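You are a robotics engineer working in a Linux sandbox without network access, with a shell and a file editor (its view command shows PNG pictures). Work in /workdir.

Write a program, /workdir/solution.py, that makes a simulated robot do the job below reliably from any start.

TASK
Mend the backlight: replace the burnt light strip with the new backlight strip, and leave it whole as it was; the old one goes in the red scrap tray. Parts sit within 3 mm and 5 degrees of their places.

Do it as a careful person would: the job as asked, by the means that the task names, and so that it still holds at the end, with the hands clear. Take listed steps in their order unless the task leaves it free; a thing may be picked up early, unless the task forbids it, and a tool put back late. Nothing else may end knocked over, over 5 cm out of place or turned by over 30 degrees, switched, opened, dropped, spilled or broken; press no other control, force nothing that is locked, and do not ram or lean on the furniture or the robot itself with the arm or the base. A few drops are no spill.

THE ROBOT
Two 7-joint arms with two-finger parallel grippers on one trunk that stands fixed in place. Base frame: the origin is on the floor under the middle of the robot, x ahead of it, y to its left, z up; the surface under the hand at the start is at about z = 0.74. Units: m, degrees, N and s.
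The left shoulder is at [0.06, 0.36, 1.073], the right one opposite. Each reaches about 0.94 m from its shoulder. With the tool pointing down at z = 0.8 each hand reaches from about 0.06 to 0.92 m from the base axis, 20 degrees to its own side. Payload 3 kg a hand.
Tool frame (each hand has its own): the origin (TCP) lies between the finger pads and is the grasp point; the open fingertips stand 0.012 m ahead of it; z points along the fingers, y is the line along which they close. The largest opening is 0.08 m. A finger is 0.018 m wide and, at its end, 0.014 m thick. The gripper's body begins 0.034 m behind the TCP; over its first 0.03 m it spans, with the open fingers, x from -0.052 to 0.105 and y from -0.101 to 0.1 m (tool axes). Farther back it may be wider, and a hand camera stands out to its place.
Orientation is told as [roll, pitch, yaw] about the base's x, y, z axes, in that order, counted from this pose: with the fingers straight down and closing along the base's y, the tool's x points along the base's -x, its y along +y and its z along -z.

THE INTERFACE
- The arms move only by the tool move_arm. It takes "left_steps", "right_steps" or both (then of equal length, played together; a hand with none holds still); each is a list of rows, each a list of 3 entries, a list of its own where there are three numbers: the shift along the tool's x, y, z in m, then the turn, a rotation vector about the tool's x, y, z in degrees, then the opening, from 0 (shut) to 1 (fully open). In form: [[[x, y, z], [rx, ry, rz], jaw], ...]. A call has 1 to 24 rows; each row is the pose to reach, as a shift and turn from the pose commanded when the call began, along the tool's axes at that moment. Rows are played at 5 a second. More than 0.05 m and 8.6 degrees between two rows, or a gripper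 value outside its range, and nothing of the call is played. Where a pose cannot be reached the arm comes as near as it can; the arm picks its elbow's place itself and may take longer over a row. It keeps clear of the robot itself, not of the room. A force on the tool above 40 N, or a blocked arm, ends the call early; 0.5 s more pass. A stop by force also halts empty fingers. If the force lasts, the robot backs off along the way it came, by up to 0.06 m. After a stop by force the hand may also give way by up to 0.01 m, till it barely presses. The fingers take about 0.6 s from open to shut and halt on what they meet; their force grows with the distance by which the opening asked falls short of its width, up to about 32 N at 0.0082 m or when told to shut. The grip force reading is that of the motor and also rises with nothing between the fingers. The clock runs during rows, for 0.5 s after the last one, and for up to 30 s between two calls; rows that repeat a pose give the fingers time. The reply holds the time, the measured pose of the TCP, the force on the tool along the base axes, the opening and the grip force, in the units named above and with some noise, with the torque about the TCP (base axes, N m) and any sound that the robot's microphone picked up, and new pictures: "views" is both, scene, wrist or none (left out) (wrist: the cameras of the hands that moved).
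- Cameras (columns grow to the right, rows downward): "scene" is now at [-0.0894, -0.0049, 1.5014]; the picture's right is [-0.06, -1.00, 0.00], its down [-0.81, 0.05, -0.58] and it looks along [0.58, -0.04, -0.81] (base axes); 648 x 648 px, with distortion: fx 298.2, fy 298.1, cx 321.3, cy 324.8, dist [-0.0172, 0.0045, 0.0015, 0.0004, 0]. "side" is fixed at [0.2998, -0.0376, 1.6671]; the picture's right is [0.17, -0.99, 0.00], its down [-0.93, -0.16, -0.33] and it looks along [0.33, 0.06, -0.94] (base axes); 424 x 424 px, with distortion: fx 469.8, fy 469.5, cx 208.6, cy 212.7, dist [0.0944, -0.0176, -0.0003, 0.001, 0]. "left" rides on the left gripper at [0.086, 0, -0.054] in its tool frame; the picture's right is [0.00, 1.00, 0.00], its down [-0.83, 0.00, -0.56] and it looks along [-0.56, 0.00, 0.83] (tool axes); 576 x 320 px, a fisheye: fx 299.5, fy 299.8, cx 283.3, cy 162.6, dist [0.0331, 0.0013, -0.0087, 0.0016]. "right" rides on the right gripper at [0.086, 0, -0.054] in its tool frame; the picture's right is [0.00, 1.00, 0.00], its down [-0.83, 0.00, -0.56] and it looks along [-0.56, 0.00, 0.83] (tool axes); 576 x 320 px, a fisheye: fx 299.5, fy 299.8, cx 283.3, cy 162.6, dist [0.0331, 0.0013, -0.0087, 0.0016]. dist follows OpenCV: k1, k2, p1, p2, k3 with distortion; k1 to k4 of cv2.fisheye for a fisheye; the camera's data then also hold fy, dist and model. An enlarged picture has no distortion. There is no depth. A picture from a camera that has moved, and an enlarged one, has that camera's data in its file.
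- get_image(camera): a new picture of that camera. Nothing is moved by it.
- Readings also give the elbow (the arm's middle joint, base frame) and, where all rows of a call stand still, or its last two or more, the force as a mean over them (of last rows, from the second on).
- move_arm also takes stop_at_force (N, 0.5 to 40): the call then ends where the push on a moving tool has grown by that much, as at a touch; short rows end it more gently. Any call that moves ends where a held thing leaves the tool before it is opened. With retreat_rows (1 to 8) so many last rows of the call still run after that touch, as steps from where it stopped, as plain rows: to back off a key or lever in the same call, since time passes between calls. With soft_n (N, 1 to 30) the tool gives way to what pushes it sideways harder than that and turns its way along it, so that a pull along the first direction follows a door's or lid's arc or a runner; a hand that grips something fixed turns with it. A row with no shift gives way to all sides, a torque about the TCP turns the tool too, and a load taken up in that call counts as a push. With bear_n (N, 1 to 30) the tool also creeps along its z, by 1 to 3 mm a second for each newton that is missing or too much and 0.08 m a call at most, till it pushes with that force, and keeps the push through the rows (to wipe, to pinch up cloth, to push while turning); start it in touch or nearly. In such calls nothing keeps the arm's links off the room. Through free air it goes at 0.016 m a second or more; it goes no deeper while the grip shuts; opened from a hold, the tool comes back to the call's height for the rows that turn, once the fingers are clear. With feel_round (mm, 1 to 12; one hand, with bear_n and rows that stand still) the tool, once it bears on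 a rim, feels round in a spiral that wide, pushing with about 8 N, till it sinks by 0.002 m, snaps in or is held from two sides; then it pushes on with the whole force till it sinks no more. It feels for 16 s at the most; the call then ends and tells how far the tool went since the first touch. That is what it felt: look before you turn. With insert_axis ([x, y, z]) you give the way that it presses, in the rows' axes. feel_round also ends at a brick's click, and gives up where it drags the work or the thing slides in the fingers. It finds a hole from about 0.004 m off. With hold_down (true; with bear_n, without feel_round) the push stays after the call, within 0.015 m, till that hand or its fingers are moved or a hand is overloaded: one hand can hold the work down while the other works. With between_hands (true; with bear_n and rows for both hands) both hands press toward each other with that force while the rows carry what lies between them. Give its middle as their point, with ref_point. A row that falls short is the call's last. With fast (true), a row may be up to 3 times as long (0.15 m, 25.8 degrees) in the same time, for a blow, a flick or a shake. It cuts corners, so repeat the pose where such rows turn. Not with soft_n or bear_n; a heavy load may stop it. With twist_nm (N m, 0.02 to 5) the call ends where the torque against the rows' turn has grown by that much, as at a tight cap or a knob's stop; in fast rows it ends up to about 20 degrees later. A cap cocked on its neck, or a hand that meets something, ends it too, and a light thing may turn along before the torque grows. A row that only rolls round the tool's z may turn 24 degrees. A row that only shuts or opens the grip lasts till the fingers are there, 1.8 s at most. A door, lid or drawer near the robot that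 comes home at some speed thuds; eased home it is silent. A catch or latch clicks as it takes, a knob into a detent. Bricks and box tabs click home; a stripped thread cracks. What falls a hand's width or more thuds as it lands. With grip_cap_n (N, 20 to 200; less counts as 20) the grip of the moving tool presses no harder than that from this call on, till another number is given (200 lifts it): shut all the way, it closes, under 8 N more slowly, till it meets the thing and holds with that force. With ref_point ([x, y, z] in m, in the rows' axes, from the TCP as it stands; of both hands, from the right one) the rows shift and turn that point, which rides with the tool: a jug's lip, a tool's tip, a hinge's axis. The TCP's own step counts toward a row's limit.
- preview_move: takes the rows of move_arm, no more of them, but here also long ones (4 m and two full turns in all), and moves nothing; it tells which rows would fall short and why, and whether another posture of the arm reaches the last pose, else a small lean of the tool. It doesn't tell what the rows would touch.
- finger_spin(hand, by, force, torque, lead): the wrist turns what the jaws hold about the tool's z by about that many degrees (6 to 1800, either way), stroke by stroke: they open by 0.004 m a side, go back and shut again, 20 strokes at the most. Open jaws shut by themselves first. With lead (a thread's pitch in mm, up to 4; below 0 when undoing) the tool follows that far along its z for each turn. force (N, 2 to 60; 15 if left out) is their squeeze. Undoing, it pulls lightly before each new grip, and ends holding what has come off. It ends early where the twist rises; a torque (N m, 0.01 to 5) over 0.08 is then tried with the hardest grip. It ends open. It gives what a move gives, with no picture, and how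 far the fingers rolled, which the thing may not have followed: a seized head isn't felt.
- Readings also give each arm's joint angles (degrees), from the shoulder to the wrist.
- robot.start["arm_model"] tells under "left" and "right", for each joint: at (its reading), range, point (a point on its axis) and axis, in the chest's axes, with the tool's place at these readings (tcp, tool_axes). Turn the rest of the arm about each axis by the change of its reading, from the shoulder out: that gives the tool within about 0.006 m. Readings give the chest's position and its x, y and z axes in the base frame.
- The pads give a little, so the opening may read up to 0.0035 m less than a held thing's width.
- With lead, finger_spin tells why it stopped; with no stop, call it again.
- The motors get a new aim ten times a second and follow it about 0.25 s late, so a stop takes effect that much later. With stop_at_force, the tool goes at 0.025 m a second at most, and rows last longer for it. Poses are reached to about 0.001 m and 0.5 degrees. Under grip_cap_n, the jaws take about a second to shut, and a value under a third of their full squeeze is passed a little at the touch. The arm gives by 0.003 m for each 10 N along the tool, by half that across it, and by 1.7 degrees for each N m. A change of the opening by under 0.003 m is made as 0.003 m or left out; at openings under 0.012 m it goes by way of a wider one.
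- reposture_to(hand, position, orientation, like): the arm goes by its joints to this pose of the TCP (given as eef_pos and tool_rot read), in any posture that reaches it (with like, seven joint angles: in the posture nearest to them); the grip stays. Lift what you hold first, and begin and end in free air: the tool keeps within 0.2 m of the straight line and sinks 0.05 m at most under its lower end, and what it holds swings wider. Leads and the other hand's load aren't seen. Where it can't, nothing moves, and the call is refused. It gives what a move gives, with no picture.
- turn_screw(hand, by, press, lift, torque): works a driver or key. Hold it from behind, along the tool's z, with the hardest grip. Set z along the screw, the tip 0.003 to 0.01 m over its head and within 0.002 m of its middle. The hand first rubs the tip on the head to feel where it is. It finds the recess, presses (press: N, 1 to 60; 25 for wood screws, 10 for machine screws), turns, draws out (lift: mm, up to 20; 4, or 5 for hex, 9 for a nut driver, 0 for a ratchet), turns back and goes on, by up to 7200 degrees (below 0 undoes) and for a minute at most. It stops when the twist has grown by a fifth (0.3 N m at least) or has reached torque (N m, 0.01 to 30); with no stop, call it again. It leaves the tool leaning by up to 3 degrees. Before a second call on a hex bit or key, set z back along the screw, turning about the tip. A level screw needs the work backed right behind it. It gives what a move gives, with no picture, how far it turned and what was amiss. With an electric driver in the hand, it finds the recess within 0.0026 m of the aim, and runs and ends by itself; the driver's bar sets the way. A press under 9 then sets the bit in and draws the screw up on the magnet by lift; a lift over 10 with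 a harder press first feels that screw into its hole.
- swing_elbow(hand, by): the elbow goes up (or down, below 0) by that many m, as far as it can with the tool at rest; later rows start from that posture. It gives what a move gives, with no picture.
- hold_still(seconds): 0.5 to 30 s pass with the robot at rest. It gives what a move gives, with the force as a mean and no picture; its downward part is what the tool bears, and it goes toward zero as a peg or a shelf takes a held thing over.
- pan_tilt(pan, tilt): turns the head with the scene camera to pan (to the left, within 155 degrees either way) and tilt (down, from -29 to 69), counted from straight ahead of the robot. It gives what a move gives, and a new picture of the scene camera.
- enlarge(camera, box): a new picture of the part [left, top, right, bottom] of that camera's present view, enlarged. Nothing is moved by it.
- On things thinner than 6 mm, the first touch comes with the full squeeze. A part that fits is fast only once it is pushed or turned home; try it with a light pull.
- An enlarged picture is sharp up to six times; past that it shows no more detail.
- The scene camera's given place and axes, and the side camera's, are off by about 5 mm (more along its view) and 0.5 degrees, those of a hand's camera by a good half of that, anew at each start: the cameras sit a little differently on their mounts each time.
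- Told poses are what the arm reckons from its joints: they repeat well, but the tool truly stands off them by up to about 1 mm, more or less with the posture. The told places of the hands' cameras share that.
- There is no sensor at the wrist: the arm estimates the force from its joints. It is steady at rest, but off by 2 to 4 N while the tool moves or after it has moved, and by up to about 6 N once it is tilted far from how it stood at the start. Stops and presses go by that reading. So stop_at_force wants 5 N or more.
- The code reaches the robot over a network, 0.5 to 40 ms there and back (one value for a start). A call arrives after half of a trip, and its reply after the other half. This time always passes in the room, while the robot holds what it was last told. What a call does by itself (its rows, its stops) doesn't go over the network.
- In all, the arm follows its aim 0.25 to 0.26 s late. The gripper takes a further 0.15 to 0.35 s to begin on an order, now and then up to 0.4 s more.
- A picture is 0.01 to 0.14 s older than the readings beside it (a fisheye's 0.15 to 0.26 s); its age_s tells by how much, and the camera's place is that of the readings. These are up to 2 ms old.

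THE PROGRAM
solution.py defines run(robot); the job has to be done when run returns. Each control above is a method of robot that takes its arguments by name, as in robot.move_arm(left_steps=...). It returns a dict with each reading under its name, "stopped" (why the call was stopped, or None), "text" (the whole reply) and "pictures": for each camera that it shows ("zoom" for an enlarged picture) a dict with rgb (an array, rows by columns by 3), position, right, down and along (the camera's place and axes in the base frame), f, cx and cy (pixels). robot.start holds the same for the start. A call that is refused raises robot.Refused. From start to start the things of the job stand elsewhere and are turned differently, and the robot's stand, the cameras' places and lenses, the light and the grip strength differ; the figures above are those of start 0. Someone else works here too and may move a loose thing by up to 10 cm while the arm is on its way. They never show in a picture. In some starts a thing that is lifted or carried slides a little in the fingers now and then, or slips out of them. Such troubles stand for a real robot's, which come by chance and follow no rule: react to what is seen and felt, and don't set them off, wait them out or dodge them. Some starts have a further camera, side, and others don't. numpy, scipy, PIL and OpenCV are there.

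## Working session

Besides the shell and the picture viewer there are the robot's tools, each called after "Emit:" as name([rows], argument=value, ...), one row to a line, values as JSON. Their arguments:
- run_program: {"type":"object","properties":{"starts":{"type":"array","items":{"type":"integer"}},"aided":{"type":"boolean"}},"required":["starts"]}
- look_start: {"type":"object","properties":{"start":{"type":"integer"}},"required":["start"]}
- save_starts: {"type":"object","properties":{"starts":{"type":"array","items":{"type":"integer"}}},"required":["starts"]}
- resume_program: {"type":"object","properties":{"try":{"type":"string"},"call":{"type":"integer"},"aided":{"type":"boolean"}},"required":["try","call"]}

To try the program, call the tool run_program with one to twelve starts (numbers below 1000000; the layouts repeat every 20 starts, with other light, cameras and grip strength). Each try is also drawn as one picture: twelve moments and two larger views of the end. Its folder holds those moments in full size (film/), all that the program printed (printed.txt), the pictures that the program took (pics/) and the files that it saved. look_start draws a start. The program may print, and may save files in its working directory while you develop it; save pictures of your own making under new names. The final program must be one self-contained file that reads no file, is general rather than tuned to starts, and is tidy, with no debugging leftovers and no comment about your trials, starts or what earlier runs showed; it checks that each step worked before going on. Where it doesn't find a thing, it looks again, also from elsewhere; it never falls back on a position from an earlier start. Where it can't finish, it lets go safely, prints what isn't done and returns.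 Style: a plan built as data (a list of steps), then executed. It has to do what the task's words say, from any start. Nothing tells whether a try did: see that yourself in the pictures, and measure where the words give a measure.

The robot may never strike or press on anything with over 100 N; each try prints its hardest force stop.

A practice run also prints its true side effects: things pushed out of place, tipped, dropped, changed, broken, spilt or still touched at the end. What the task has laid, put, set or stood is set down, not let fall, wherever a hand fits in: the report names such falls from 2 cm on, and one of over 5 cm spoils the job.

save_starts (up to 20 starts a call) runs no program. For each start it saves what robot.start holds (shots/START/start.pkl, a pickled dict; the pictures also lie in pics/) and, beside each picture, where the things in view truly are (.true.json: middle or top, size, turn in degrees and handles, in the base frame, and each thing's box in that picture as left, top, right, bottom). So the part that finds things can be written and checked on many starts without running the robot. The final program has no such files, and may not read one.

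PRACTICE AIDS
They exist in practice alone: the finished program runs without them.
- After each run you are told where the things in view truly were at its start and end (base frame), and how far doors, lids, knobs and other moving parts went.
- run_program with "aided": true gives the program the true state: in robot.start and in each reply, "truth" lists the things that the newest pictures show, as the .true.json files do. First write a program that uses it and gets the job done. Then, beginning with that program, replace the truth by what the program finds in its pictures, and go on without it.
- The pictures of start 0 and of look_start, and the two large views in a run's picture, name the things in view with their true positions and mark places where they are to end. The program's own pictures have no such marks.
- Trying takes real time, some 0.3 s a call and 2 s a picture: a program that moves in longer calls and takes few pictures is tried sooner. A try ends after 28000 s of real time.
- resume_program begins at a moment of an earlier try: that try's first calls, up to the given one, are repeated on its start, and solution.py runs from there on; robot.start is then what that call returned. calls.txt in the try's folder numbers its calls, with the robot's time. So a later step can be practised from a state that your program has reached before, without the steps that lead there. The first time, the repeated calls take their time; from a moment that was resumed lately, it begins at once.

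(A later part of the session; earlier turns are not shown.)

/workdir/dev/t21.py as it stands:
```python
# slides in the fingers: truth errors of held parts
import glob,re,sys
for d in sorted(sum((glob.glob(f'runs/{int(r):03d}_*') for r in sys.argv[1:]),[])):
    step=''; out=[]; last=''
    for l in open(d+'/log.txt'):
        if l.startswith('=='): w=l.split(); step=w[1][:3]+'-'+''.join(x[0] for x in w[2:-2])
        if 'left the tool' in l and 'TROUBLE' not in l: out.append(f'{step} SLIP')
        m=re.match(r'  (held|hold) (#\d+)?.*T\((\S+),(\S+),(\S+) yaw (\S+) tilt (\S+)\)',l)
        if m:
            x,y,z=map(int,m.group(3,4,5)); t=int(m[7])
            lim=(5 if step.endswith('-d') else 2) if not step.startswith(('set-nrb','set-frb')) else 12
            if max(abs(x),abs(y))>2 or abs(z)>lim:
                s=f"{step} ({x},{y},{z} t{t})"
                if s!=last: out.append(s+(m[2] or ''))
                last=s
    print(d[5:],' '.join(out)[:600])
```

Emit:
run_program(starts=[71,72,73,74,75,76,77,78,79,80], aided=true)

```text
start 71: the program ran to its end; ended at 863 s after 624 calls; force stops 1, the hardest at 40 N; side effects: none; picture: runs/046_start71/film.png
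truly, at the start (base frame, m): new backlight strip middle [0.617, 0.135, 0.763], turned 0.0 degrees; framed diffuser middle [0.647, -0.09, 0.782], turned -90.0 degrees; long rim bar middle [0.556, -0.09, 0.786], turned -90.0 degrees; long rim bar middle [0.738, -0.09, 0.786], turned -90.0 degrees; short rim bar middle [0.647, 0.062, 0.786], turned -90.0 degrees; short rim bar middle [0.647, -0.241, 0.786], turned -90.0 degrees; backlight scrap top [0.617, 0.245, 0.752], turned -90.0 degrees; repair board middle [0.617, -0.12, 0.749], turned -90.0 degrees; red scrap tray middle [0.617, 0.245, 0.759], turned -90.0 degrees; backlight pan middle [0.647, -0.09, 0.768], turned -90.0 degrees
truly, at the end (base frame, m): new backlight strip middle [0.65, -0.092, 0.762], turned -91.0 degrees; framed diffuser middle [0.65, -0.092, 0.782], turned -91.0 degrees; long rim bar middle [0.559, -0.091, 0.786], turned -91.0 degrees; long rim bar middle [0.742, -0.093, 0.786], turned -91.0 degrees; short rim bar middle [0.652, 0.059, 0.786], turned -91.0 degrees; short rim bar middle [0.649, -0.243, 0.786], turned -91.0 degrees; burnt light strip middle [0.619, 0.244, 0.757], turned 0.0 degrees; backlight scrap top [0.617, 0.245, 0.752], turned -90.0 degrees; red scrap tray middle [0.617, 0.245, 0.759], turned -90.0 degrees; white lead plug middle [0.746, -0.643, 0.752], turned 0.0 degrees; repair board middle [0.618, -0.12, 0.749], turned -90.0 degrees; grey lead plug middle [0.734, -0.703, 0.752], turned -2.0 degrees; yellow cloth middle [0.82, 0.484, 0.76], its own corners [[0.727, 0.554, 0.741], [0.762, 0.452, 0.741], [0.882, 0.389, 0.741], [0.813, 0.57, 0.758]], 22% lying open; white lead middle [0.84, -0.643, 0.751]; backlight pan middle [0.65, -0.092, 0.768], turned -91.0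 degrees; blue lead plug middle [0.704, -0.758, 0.752], turned -4.0 degrees

start 72: the program ran to its end; ended at 830 s after 603 calls; force stops 1, the hardest at 40 N; side effects: none; picture: runs/046_start72/film.png
truly, at the start (base frame, m): new backlight strip middle [0.517, 0.085, 0.763], turned 0.0 degrees; framed diffuser middle [0.547, -0.14, 0.782], turned -90.0 degrees; long rim bar middle [0.456, -0.14, 0.786], turned -90.0 degrees; long rim bar middle [0.638, -0.14, 0.786], turned -90.0 degrees; short rim bar middle [0.547, 0.011, 0.786], turned -90.0 degrees; short rim bar middle [0.547, -0.291, 0.786], turned -90.0 degrees; backlight scrap top [0.509, 0.172, 0.752], turned -98.0 degrees; red scrap tray middle [0.509, 0.172, 0.759], turned -98.0 degrees; backlight pan middle [0.547, -0.14, 0.768], turned -90.0 degrees; repair board middle [0.517, -0.17, 0.749], turned -90.0 degrees; leaflet middle [0.818, -0.254, 0.873], turned -88.0 degrees; yellow cloth middle [0.72, 0.434, 0.76], its own corners [[0.627, 0.503, 0.741], [0.662, 0.402, 0.741], [0.783, 0.339, 0.741], [0.713, 0.52, 0.758]], 22% lying open
truly, at the end (base frame, m): new backlight strip middle [0.547, -0.14, 0.762], turned -91.0 degrees; framed diffuser middle [0.547, -0.14, 0.782], turned -91.0 degrees; long rim bar middle [0.456, -0.139, 0.786], turned -91.0 degrees; long rim bar middle [0.638, -0.141, 0.786], turned -90.0 degrees; short rim bar middle [0.548, 0.011, 0.786], turned -91.0 degrees; short rim bar middle [0.545, -0.291, 0.786], turned -91.0 degrees; burnt light strip middle [0.508, 0.17, 0.757], turned -7.0 degrees; backlight scrap top [0.509, 0.172, 0.752], turned -98.0 degrees; red scrap tray middle [0.509, 0.172, 0.759], turned -98.0 degrees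; white lead plug middle [0.646, -0.693, 0.752], turned 0.0 degrees; repair board middle [0.517, -0.17, 0.749], turned -90.0 degrees; grey lead plug middle [0.633, -0.753, 0.752], turned -2.0 degrees; yellow cloth middle [0.72, 0.434, 0.76], its own corners [[0.627, 0.503, 0.741], [0.662, 0.402, 0.741], [0.783, 0.339, 0.741], [0.713, 0.52, 0.758]], 22% lying open; backlight pan middle [0.547, -0.14, 0.768], turned -91.0 degrees; leaflet middle [0.818, -0.254, 0.873], turned -88.0 degrees; lead board middle [0.74, -0.748, 0.744], turned -90.0 degrees

start 73: the program ran to its end; ended at 826 s after 611 calls; force stops 1, the hardest at 40 N; side effects: none; picture: runs/046_start73/film.png
truly, at the start (base frame, m): new backlight strip middle [0.517, 0.085, 0.763], turned 0.0 degrees; framed diffuser middle [0.547, -0.14, 0.782], turned -90.0 degrees; long rim bar middle [0.456, -0.14, 0.786], turned -90.0 degrees; long rim bar middle [0.638, -0.14, 0.786], turned -90.0 degrees; short rim bar middle [0.547, 0.011, 0.786], turned -90.0 degrees; short rim bar middle [0.547, -0.291, 0.786], turned -90.0 degrees; backlight scrap top [0.517, 0.195, 0.752], turned -90.0 degrees; repair board middle [0.517, -0.17, 0.749], turned -90.0 degrees; backlight pan middle [0.547, -0.14, 0.768], turned -90.0 degrees; red scrap tray middle [0.517, 0.195, 0.759], turned -90.0 degrees; yellow cloth middle [0.72, 0.434, 0.76], its own corners [[0.627, 0.504, 0.741], [0.662, 0.402, 0.741], [0.782, 0.339, 0.741], [0.713, 0.52, 0.758]], 22% lying open; leaflet middle [0.827, -0.111, 0.873], turned -81.0 degrees
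truly, at the end (base frame, m): new backlight strip middle [0.549, -0.142, 0.762], turned -90.0 degrees; framed diffuser middle [0.55, -0.142, 0.782], turned -90.0 degrees; long rim bar middle [0.458, -0.142, 0.786], turned -90.0 degrees; long rim bar middle [0.641, -0.142, 0.786], turned -90.0 degrees; short rim bar middle [0.55, 0.009, 0.786], turned -90.0 degrees; short rim bar middle [0.549, -0.293, 0.786], turned -90.0 degrees; burnt light strip middle [0.519, 0.195, 0.757], turned 0.0 degrees; backlight scrap top [0.517, 0.195, 0.752], turned -90.0 degrees; red scrap tray middle [0.517, 0.195, 0.759], turned -90.0 degrees; white lead plug middle [0.646, -0.693, 0.752], turned 0.0 degrees; repair board middle [0.517, -0.17, 0.749], turned -90.0 degrees; grey lead plug middle [0.634, -0.753, 0.752], turned -2.0 degrees; yellow cloth middle [0.72, 0.434, 0.76], its own corners [[0.627, 0.504, 0.741], [0.662, 0.402, 0.741], [0.782, 0.339, 0.741], [0.713, 0.52, 0.758]], 22% lying open; backlight pan middle [0.55, -0.142, 0.768], turned -90.0 degrees; blue lead plug middle [0.604, -0.808, 0.752], turned -4.0 degrees; lead board middle [0.74, -0.748, 0.744], turned -90.0 degrees

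start 74: the program ran to its end; ended at 830 s after 603 calls; force stops 0; side effects: none; picture: runs/046_start74/film.png
truly, at the start (base frame, m): new backlight strip middle [0.617, 0.035, 0.763], turned 0.0 degrees; framed diffuser middle [0.647, -0.19, 0.782], turned -90.0 degrees; long rim bar middle [0.556, -0.19, 0.786], turned -90.0 degrees; long rim bar middle [0.738, -0.19, 0.786], turned -90.0 degrees; short rim bar middle [0.647, -0.039, 0.786], turned -90.0 degrees; short rim bar middle [0.647, -0.341, 0.786], turned -90.0 degrees; backlight scrap top [0.617, 0.145, 0.752], turned -90.0 degrees; repair board middle [0.617, -0.22, 0.749], turned -90.0 degrees; backlight pan middle [0.647, -0.19, 0.768], turned -90.0 degrees; red scrap tray middle [0.617, 0.145, 0.759], turned -90.0 degrees
truly, at the end (base frame, m): new backlight strip middle [0.647, -0.192, 0.762], turned -90.0 degrees; framed diffuser middle [0.647, -0.192, 0.782], turned -90.0 degrees; long rim bar middle [0.556, -0.191, 0.786], turned -90.0 degrees; long rim bar middle [0.738, -0.191, 0.786], turned -90.0 degrees; short rim bar middle [0.647, -0.04, 0.786], turned -90.0 degrees; short rim bar middle [0.647, -0.343, 0.786], turned -90.0 degrees; burnt light strip middle [0.618, 0.144, 0.757], turned 0.0 degrees; backlight scrap top [0.617, 0.146, 0.752], turned -90.0 degrees; red scrap tray middle [0.617, 0.146, 0.759], turned -90.0 degrees; white lead plug middle [0.746, -0.743, 0.752], turned 0.0 degrees; repair board middle [0.617, -0.22, 0.749], turned -90.0 degrees; grey lead plug middle [0.733, -0.803, 0.752], turned -2.0 degrees; yellow cloth middle [0.82, 0.384, 0.76], its own corners [[0.727, 0.453, 0.741], [0.762, 0.352, 0.741], [0.883, 0.289,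 0.741], [0.813, 0.47, 0.758]], 22% lying open; backlight pan middle [0.647, -0.191, 0.768], turned -90.0 degrees; blue lead plug middle [0.703, -0.858, 0.752], turned -4.0 degrees; lead board middle [0.84, -0.798, 0.744], turned -90.0 degrees

start 75: the program ran to its end; ended at 819 s after 585 calls; force stops 0; side effects: none; picture: runs/046_start75/film.png
truly, at the start (base frame, m): new backlight strip middle [0.467, 0.185, 0.763], turned 0.0 degrees; framed diffuser middle [0.497, -0.04, 0.782], turned -90.0 degrees; long rim bar middle [0.406, -0.04, 0.786], turned -90.0 degrees; long rim bar middle [0.588, -0.04, 0.786], turned -90.0 degrees; short rim bar middle [0.497, 0.111, 0.786], turned -90.0 degrees; short rim bar middle [0.497, -0.191, 0.786], turned -90.0 degrees; backlight scrap top [0.467, 0.295, 0.752], turned -90.0 degrees; red scrap tray middle [0.467, 0.295, 0.759], turned -90.0 degrees; backlight pan middle [0.497, -0.04, 0.768], turned -90.0 degrees; repair board middle [0.467, -0.07, 0.749], turned -90.0 degrees; leaflet middle [0.781, -0.105, 0.873], turned -81.0 degrees; yellow cloth middle [0.67, 0.534, 0.76], its own corners [[0.577, 0.604, 0.741], [0.612, 0.502, 0.741], [0.732, 0.439, 0.741], [0.663, 0.62, 0.758]], 22% lying open
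truly, at the end (base frame, m): new backlight strip middle [0.498, -0.041, 0.762], turned -90.0 degrees; framed diffuser middle [0.498, -0.042, 0.782], turned -90.0 degrees; long rim bar middle [0.407, -0.041, 0.786], turned -90.0 degrees; long rim bar middle [0.589, -0.041, 0.786], turned -90.0 degrees; short rim bar middle [0.498, 0.11, 0.786], turned -90.0 degrees; short rim bar middle [0.498, -0.193, 0.786], turned -90.0 degrees; burnt light strip middle [0.465, 0.293, 0.757], turned 0.0 degrees; backlight scrap top [0.467, 0.295, 0.752], turned -90.0 degrees; red scrap tray middle [0.467, 0.295, 0.759], turned -90.0 degrees; white lead plug middle [0.596, -0.593, 0.752], turned 0.0 degrees; repair board middle [0.467, -0.07, 0.749], turned -90.0 degrees; grey lead plug middle [0.584, -0.653, 0.752], turned -2.0 degrees; yellow cloth middle [0.67, 0.534, 0.76], its own corners [[0.577, 0.604, 0.741], [0.612, 0.502, 0.741], [0.732, 0.439, 0.741], [0.663, 0.62, 0.758]], 22% lying open; backlight pan middle [0.498, -0.041, 0.768], turned -90.0 degrees; blue lead plug middle [0.554, -0.708, 0.752], turned -4.0 degrees; lead board middle [0.69, -0.648, 0.744], turned -90.0 degrees

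start 76: the program ran to its end; ended at 868 s after 622 calls; force stops 2, the hardest at 40 N; side effects: none; picture: runs/046_start76/film.png
truly, at the start (base frame, m): new backlight strip middle [0.567, 0.085, 0.763], turned 0.0 degrees; framed diffuser middle [0.597, -0.14, 0.782], turned -90.0 degrees; long rim bar middle [0.506, -0.14, 0.786], turned -90.0 degrees; long rim bar middle [0.688, -0.14, 0.786], turned -90.0 degrees; short rim bar middle [0.597, 0.011, 0.786], turned -90.0 degrees; short rim bar middle [0.597, -0.291, 0.786], turned -90.0 degrees; backlight scrap top [0.567, 0.195, 0.752], turned -90.0 degrees; red scrap tray middle [0.567, 0.195, 0.759], turned -90.0 degrees; repair board middle [0.567, -0.17, 0.749], turned -90.0 degrees; backlight pan middle [0.597, -0.14, 0.768], turned -90.0 degrees; yellow cloth middle [0.77, 0.434, 0.76], its own corners [[0.677, 0.504, 0.741], [0.712, 0.402, 0.741], [0.832, 0.339, 0.741], [0.763, 0.52, 0.758]], 22% lying open; leaflet middle [0.859, -0.193, 0.873], turned -94.0 degrees
truly, at the end (base frame, m): new backlight strip middle [0.596, -0.142, 0.762], turned -90.0 degrees; framed diffuser middle [0.596, -0.142, 0.782], turned -90.0 degrees; long rim bar middle [0.505, -0.143, 0.786], turned -90.0 degrees; long rim bar middle [0.688, -0.141, 0.786], turned -89.0 degrees; short rim bar middle [0.595, 0.009, 0.786], turned -89.0 degrees; short rim bar middle [0.598, -0.294, 0.786], turned -90.0 degrees; burnt light strip middle [0.564, 0.193, 0.757], turned 0.0 degrees; backlight scrap top [0.567, 0.195, 0.752], turned -90.0 degrees; red scrap tray middle [0.567, 0.195, 0.759], turned -90.0 degrees; white lead plug middle [0.696, -0.693, 0.752], turned 0.0 degrees; repair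 board middle [0.567, -0.17, 0.749], turned -90.0 degrees; grey lead plug middle [0.684, -0.753, 0.752], turned -2.0 degrees; yellow cloth middle [0.77, 0.434, 0.76], its own corners [[0.677, 0.504, 0.741], [0.712, 0.402, 0.741], [0.832, 0.339, 0.741], [0.763, 0.52, 0.758]], 22% lying open; backlight pan middle [0.596, -0.142, 0.768], turned -90.0 degrees; leaflet middle [0.859, -0.193, 0.873], turned -94.0 degrees; blue lead plug middle [0.654, -0.808, 0.752], turned -4.0 degrees
Could not put in the right support pin: the right support pin is not between the fingers.

start 77: the program ran to its end; ended at 819 s after 592 calls; force stops 0; side effects: none; picture: runs/046_start77/film.png
truly, at the start (base frame, m): new backlight strip middle [0.467, 0.185, 0.763], turned 0.0 degrees; framed diffuser middle [0.497, -0.04, 0.782], turned -90.0 degrees; long rim bar middle [0.406, -0.04, 0.786], turned -90.0 degrees; long rim bar middle [0.588, -0.04, 0.786], turned -90.0 degrees; short rim bar middle [0.497, 0.111, 0.786], turned -90.0 degrees; short rim bar middle [0.497, -0.191, 0.786], turned -90.0 degrees; backlight scrap top [0.467, 0.295, 0.752], turned -90.0 degrees; leaflet middle [0.773, -0.146, 0.873], turned -83.0 degrees; red scrap tray middle [0.467, 0.295, 0.759], turned -90.0 degrees; backlight pan middle [0.497, -0.04, 0.768], turned -90.0 degrees; repair board middle [0.467, -0.07, 0.749], turned -90.0 degrees; yellow cloth middle [0.67, 0.534, 0.76], its own corners [[0.577, 0.604, 0.741], [0.612, 0.502, 0.741], [0.732, 0.439, 0.741], [0.663, 0.62, 0.758]], 22% lying open; white lead plug middle [0.596, -0.593, 0.752], turned 0.0 degrees
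truly, at the end (base frame, m): new backlight strip middle [0.499, -0.042, 0.762], turned -90.0 degrees; framed diffuser middle [0.499, -0.042, 0.782], turned -90.0 degrees; long rim bar middle [0.407, -0.042, 0.786], turned -90.0 degrees; long rim bar middle [0.59, -0.043, 0.786], turned -90.0 degrees; short rim bar middle [0.5, 0.109, 0.786], turned -91.0 degrees; short rim bar middle [0.497, -0.194, 0.786], turned -90.0 degrees; burnt light strip middle [0.468, 0.295, 0.757], turned 0.0 degrees; backlight scrap top [0.467, 0.295, 0.752], turned -90.0 degrees; red scrap tray middle [0.467, 0.295, 0.759], turned -90.0 degrees; white lead plug middle [0.596, -0.593, 0.752], turned 0.0 degrees; repair board middle [0.467, -0.07, 0.749], turned -90.0 degrees; grey lead plug middle [0.584, -0.653, 0.752], turned -2.0 degrees; yellow cloth middle [0.67, 0.534, 0.76], its own corners [[0.577, 0.604, 0.741], [0.612, 0.502, 0.741], [0.732, 0.439, 0.741], [0.663, 0.62, 0.758]], 22% lying open; white lead middle [0.69, -0.593, 0.751]; backlight pan middle [0.499, -0.042, 0.768], turned -90.0 degrees; leaflet middle [0.773, -0.146, 0.873], turned -83.0 degrees

start 78: the program ran to its end; ended at 907 s after 659 calls; force stops 1, the hardest at 40 N; side effects: none; picture: runs/046_start78/film.png
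truly, at the start (base frame, m): new backlight strip middle [0.517, 0.085, 0.763], turned 0.0 degrees; framed diffuser middle [0.547, -0.14, 0.782], turned -90.0 degrees; long rim bar middle [0.456, -0.14, 0.786], turned -90.0 degrees; long rim bar middle [0.638, -0.14, 0.786], turned -90.0 degrees; short rim bar middle [0.547, 0.011, 0.786], turned -90.0 degrees; short rim bar middle [0.547, -0.291, 0.786], turned -90.0 degrees; backlight scrap top [0.517, 0.195, 0.752], turned -90.0 degrees; red scrap tray middle [0.517, 0.195, 0.759], turned -90.0 degrees; leaflet middle [0.833, -0.107, 0.873], turned -80.0 degrees; repair board middle [0.517, -0.17, 0.749], turned -90.0 degrees; backlight pan middle [0.547, -0.14, 0.768], turned -90.0 degrees; yellow cloth middle [0.72, 0.434, 0.76], its own corners [[0.627, 0.504, 0.741], [0.662, 0.402, 0.741], [0.782, 0.339, 0.741], [0.713, 0.52, 0.758]], 22% lying open
truly, at the end (base frame, m): new backlight strip middle [0.548, -0.144, 0.762], turned -92.0 degrees; framed diffuser middle [0.549, -0.144, 0.782], turned -92.0 degrees; long rim bar middle [0.458, -0.141, 0.786], turned -92.0 degrees; long rim bar middle [0.64, -0.147, 0.786], turned -92.0 degrees; short rim bar middle [0.554, 0.008, 0.786], turned -92.0 degrees; short rim bar middle [0.544, -0.295, 0.786], turned -92.0 degrees; burnt light strip middle [0.517, 0.191, 0.757], turned 0.0 degrees; backlight scrap top [0.517, 0.195, 0.752], turned -90.0 degrees; red scrap tray middle [0.517, 0.195, 0.759], turned -90.0 degrees; white lead plug middle [0.646, -0.693, 0.752], turned 0.0 degrees; repair board middle [0.517, -0.17, 0.749], turned -90.0 degrees; grey lead plug middle [0.634, -0.753, 0.752], turned -2.0 degrees; yellow cloth middle [0.72, 0.434,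 0.76], its own corners [[0.627, 0.504, 0.741], [0.662, 0.402, 0.741], [0.782, 0.339, 0.741], [0.713, 0.52, 0.758]], 22% lying open; backlight pan middle [0.549, -0.144, 0.768], turned -92.0 degrees; blue lead plug middle [0.604, -0.808, 0.752], turned -4.0 degrees; lead board middle [0.74, -0.748, 0.744], turned -90.0 degrees
Could not put in the diffuser: stopped in row 5 (right hand): the held thing left the tool; the commanded pose is now the measured one.

start 79: the program ran to its end; ended at 820 s after 594 calls; force stops 0; side effects: none; picture: runs/046_start79/film.png
truly, at the start (base frame, m): new backlight strip middle [0.517, 0.085, 0.763], turned 0.0 degrees; framed diffuser middle [0.547, -0.14, 0.782], turned -90.0 degrees; long rim bar middle [0.456, -0.14, 0.786], turned -90.0 degrees; long rim bar middle [0.638, -0.14, 0.786], turned -90.0 degrees; short rim bar middle [0.547, 0.011, 0.786], turned -90.0 degrees; short rim bar middle [0.547, -0.291, 0.786], turned -90.0 degrees; backlight scrap top [0.517, 0.195, 0.752], turned -90.0 degrees; repair board middle [0.517, -0.17, 0.749], turned -90.0 degrees; backlight pan middle [0.547, -0.14, 0.768], turned -90.0 degrees; red scrap tray middle [0.517, 0.195, 0.759], turned -90.0 degrees; leaflet middle [0.844, -0.1, 0.873], turned -80.0 degrees; yellow cloth middle [0.72, 0.434, 0.76], its own corners [[0.627, 0.504, 0.741], [0.662, 0.402, 0.741], [0.782, 0.339, 0.741], [0.713, 0.52, 0.758]], 22% lying open
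truly, at the end (base frame, m): new backlight strip middle [0.548, -0.141, 0.762], turned -90.0 degrees; framed diffuser middle [0.548, -0.141, 0.782], turned -90.0 degrees; long rim bar middle [0.457, -0.141, 0.786], turned -90.0 degrees; long rim bar middle [0.639, -0.142, 0.786], turned -90.0 degrees; short rim bar middle [0.549, 0.01, 0.786], turned -90.0 degrees; short rim bar middle [0.547, -0.293, 0.786], turned -90.0 degrees; burnt light strip middle [0.517, 0.194, 0.757], turned 0.0 degrees; backlight scrap top [0.517, 0.195, 0.752], turned -90.0 degrees; red scrap tray middle [0.517, 0.195, 0.759], turned -90.0 degrees; white lead plug middle [0.646, -0.693, 0.752], turned 0.0 degrees; repair board middle [0.517, -0.17, 0.749], turned -90.0 degrees; grey lead plug middle [0.634, -0.753, 0.752], turned -2.0 degrees; yellow cloth middle [0.72, 0.434, 0.76], its own corners [[0.627, 0.504, 0.741], [0.662, 0.402, 0.741], [0.782, 0.339, 0.741], [0.713, 0.52, 0.758]], 22% lying open; backlight pan middle [0.548, -0.141, 0.768], turned -90.0 degrees; blue lead plug middle [0.604, -0.808, 0.752], turned -4.0 degrees; lead board middle [0.74, -0.748, 0.744], turned -90.0 degrees

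start 80: the program ran to its end; ended at 895 s after 640 calls; force stops 1, the hardest at 40 N; side effects: none; picture: runs/046_start80/film.png
truly, at the start (base frame, m): new backlight strip middle [0.617, 0.085, 0.763], turned 0.0 degrees; framed diffuser middle [0.647, -0.14, 0.782], turned -90.0 degrees; long rim bar middle [0.556, -0.14, 0.786], turned -90.0 degrees; long rim bar middle [0.738, -0.14, 0.786], turned -90.0 degrees; short rim bar middle [0.647, 0.012, 0.786], turned -90.0 degrees; short rim bar middle [0.647, -0.291, 0.786], turned -90.0 degrees; backlight scrap top [0.617, 0.195, 0.752], turned -90.0 degrees; red scrap tray middle [0.617, 0.195, 0.759], turned -90.0 degrees; repair board middle [0.617, -0.17, 0.749], turned -90.0 degrees; backlight pan middle [0.647, -0.14, 0.768], turned -90.0 degrees; leaflet middle [0.908, -0.096, 0.873], turned -92.0 degrees; yellow cloth middle [0.82, 0.434, 0.76], its own corners [[0.727, 0.504, 0.741], [0.762, 0.402, 0.741], [0.882, 0.339, 0.741], [0.813, 0.52, 0.758]], 22% lying open
truly, at the end (base frame, m): new backlight strip middle [0.648, -0.141, 0.762], turned -91.0 degrees; framed diffuser middle [0.648, -0.141, 0.782], turned -91.0 degrees; long rim bar middle [0.557, -0.14, 0.786], turned -91.0 degrees; long rim bar middle [0.74, -0.142, 0.786], turned -91.0 degrees; short rim bar middle [0.65, 0.01, 0.786], turned -91.0 degrees; short rim bar middle [0.647, -0.292, 0.786], turned -91.0 degrees; burnt light strip middle [0.616, 0.193, 0.757], turned 0.0 degrees; backlight scrap top [0.617, 0.195, 0.752], turned -90.0 degrees; red scrap tray middle [0.617, 0.195, 0.759], turned -90.0 degrees; white lead plug middle [0.746, -0.693, 0.752], turned 0.0 degrees; repair board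 middle [0.618, -0.17, 0.749], turned -90.0 degrees; grey lead plug middle [0.734, -0.753, 0.752], turned -2.0 degrees; yellow cloth middle [0.82, 0.434, 0.76], its own corners [[0.727, 0.504, 0.741], [0.762, 0.402, 0.741], [0.882, 0.339, 0.741], [0.813, 0.52, 0.758]], 22% lying open; backlight pan middle [0.648, -0.141, 0.768], turned -91.0 degrees; blue lead plug middle [0.704, -0.808, 0.752], turned -4.0 degrees; leaflet middle [0.908, -0.096, 0.873], turned -92.0 degrees
Could not take off the right rim bar: stopped in row 6 (right hand): the held thing left the tool; the commanded pose is now the measured one.
```

```bash
cd /workdir && python lg.py 46 | cut -c1-700; for r in 040 046; do echo $r misses: $(cat runs/${r}_*/log.txt | grep -c '^  miss') homes: $(cat runs/${r}_*/log.txt | grep -c '^  home'); done; python dev/t21.py 46 | cut -c1-200
```

```text
##### runs/046_start71
 | surve  | calib r | calib l | find_  | -rrb <#72 40Nl> | -lrb | -nrb | -frb | -d | find_  <ROW 0 > | -lsp | -rsp | scrap bs | +ns t-0.1 | +rsp t3.0 | +lsp t4.2 | +d t0.7 | +frb t1.8 | +nrb t1.9 | +lrb t1.3 | +rrb t2.7 | finis  END 863.0 
##### runs/046_start72
 | surve  | calib r | calib l | find_  | -rrb | -lrb | -nrb <#168 40Nl> | -frb | -d | find_  <ROW 0 > | -lsp | -rsp | scrap bs | +ns t-0.1 | +rsp t2.2 | +lsp t6.9 t4.5 | +d t0.4 | +frb t3.1 | +nrb t1.3 | +lrb t1.5 | +rrb t1.7 | finis  END 829.8 
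##### runs/046_start73
 | surve  | calib r | calib l | find_  | -rrb | -lrb | -nrb <#167 40Nl> | -frb | -d | find_  <ROW 0 > | -lsp | -rsp | scrap bs | +ns t-0.3 | +rsp t4.7 | +lsp t4.2 | +d t-0.0 | +frb t1.9 | +nrb t1.9 | +lrb t2.2 | +rrb t1.8 | finis  END 826.3 
##### runs/046_start74
 | surve  | calib r | calib l | find_  | -rrb | -lrb | -nrb | -frb | -d | find_  <ROW 0 > | -lsp | -rsp | scrap bs | +ns t0.0 | +rsp t3.8 | +lsp t3.0 | +d t0.0 | +frb t1.7 | +nrb t1.4 | +lrb t1.4 | +rrb t1.4 | finis  END 830.2 
##### runs/046_start75
 | surve  | calib r | calib l | find_  | -rrb | -lrb | -nrb | -frb | -d | find_  <ROW 0 > | -lsp | -rsp | scrap bs | +ns t0.4 | +rsp t1.9 | +lsp t4.7 | +d t0.1 | +frb t3.0 | +nrb t1.3 | +lrb t1.8 | +rrb t1.6 | finis  END 818.9 
##### runs/046_start76
 | surve  | calib r | calib l | find_  | -rrb | -lrb | -nrb | -frb | -d | find_  <ROW 0 > | -lsp | -rsp | scrap bs | +ns t-0.1 | +rsp <is not between fingers. #379 > <G [([-98,-290,6],0)])> <TRUE [-95,-291,-1] h 16 -94.0 tilt 0 > <GR 0.0 0.00 low -2.0 > <#396 40Nr> <#407 40Nr> t4.1 | +lsp t-0.2 | +d t-0.0 | +frb t1.7 | +nrb t1.6 | +lrb t1.5 | +rrb t1.7 | finis  END 868.3 
##### runs/046_start77
 | surve  | calib r | calib l | find_  | -rrb | -lrb | -nrb | -frb | -d | find_  <ROW 0 > | -lsp | -rsp | scrap bs | +ns t-0.2 | +rsp t2.3 | +lsp t4.8 | +d t0.7 | +frb t1.5 | +nrb t1.7 | +lrb t1.7 | +rrb t2.4 | finis  END 819.0 
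##### runs/046_start78
 | surve  | calib r | calib l | find_  | -rrb | -lrb | -nrb | -frb | -d | find_  <ROW 0 > | -lsp | -rsp | scrap bs | +ns t-0.1 | +rsp t3.3 | +lsp t4.3 | +d <#462 left the tool> <row 5 (right hand): held thing left tool #462> <G diffuser [([37,-340,0],0)> <TRUE diffuser [38,-339,0] h 14 -90.0 tilt 0 > <GR 0.0 -0.00 low -3.8 > <#490 40Nr> t0.2 | +frb t0.8 | +nrb t1.2 | +lrb t3.2 | +rrb t1.6 | finis  END 906.7 
##### runs/046_start79
 | surve  | calib r | calib l | find_  | -rrb | -lrb | -nrb | -frb | -d | find_  <ROW 0 > | -lsp | -rsp | scrap bs | +ns t-0.1 | +rsp t3.3 | +lsp t1.8 | +d t0.6 | +frb t2.0 | +nrb t1.7 | +lrb t1.6 | +rrb t1.6 | finis  END 819.8 
##### runs/046_start80
 | surve  | calib r | calib l | find_  | -rrb <#77 left the tool> <row 6 (right hand): held thing left tool #77> <G [([-25,-209,0],-66)> <TRUE [-27,-210,0] h 12 -66.0 tilt 0 > <GR -0.0 -0.00 low -1.9 > | -lrb | -nrb <#189 40Nl> | -frb | -d | find_  <ROW 0 > | -lsp | -rsp | scrap bs | +ns t-0.1 | +rsp t3.6 | +lsp t2.7 | +d t1.0 | +frb t1.1 | +nrb t1.5 | +lrb t1.5 | +rrb t1.2 | finis  END 895.4 
040 misses: 2 homes: 72
046 misses: 1 homes: 80
046_start71 put-rrb (-1,0,-3 t1)#606
046_start72 put-frb (0,0,-3 t0)#487 put-frb (1,0,-4 t1)#490 put-nrb (0,-1,-3 t1)#518
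046_start73 set-rrb (1,1,-3 t1)#85 put-frb (0,0,-3 t1)#495 put-nrb (-1,0,-4 t1)#526
046_start74 put-frb (0,-1,-3 t1)#487 put-nrb (0,0,-3 t1)#517
046_start75 put-frb (0,-1,-3 t1)#471 put-lrb (-1,-1,-3 t1)#533
046_start76 set-rrb (0,0,-3 t1)#81 set-lrb (-1,-1,-3 t1)#116 put-nrb (0,0,-3 t1)#541 put-rrb (0,0,-3 t1)#604
046_start77 put-frb (1,-1,-3 t1)#477
046_start78 set-lrb (0,1,-3 t1)#131 put-d SLIP
046_start79 
046_start80 set-rrb SLIP put-lrb (-1,0,-3 t1)#584
```

```bash
cd /workdir && cat src/*.py > solution.py && cp solution.py solution_v12.py && rm -rf src_v12 && cp -r src src_v12 && python -m pyflakes solution.py; md5sum solution.py; grep -nE "open\(|pickle|truth|DBG|log\(" solution.py
```

```text
e89bfe31d0118df6053a401c5601c1c7  solution.py
396:    red, green, blue = cv2.split(np.log(cv2.GaussianBlur(view.rgb, (0, 0), 0.7) + 8))
443:    return np.median(np.log(colours[:, 0] / colours[:, 2]))
455:    blueness = cv2.GaussianBlur(np.log(np.maximum(sample(view.rgb, window), 0) + 8) @ [-1, -1, 2], (0, 0), 1.5)
python3.13: No module named pyflakes
```

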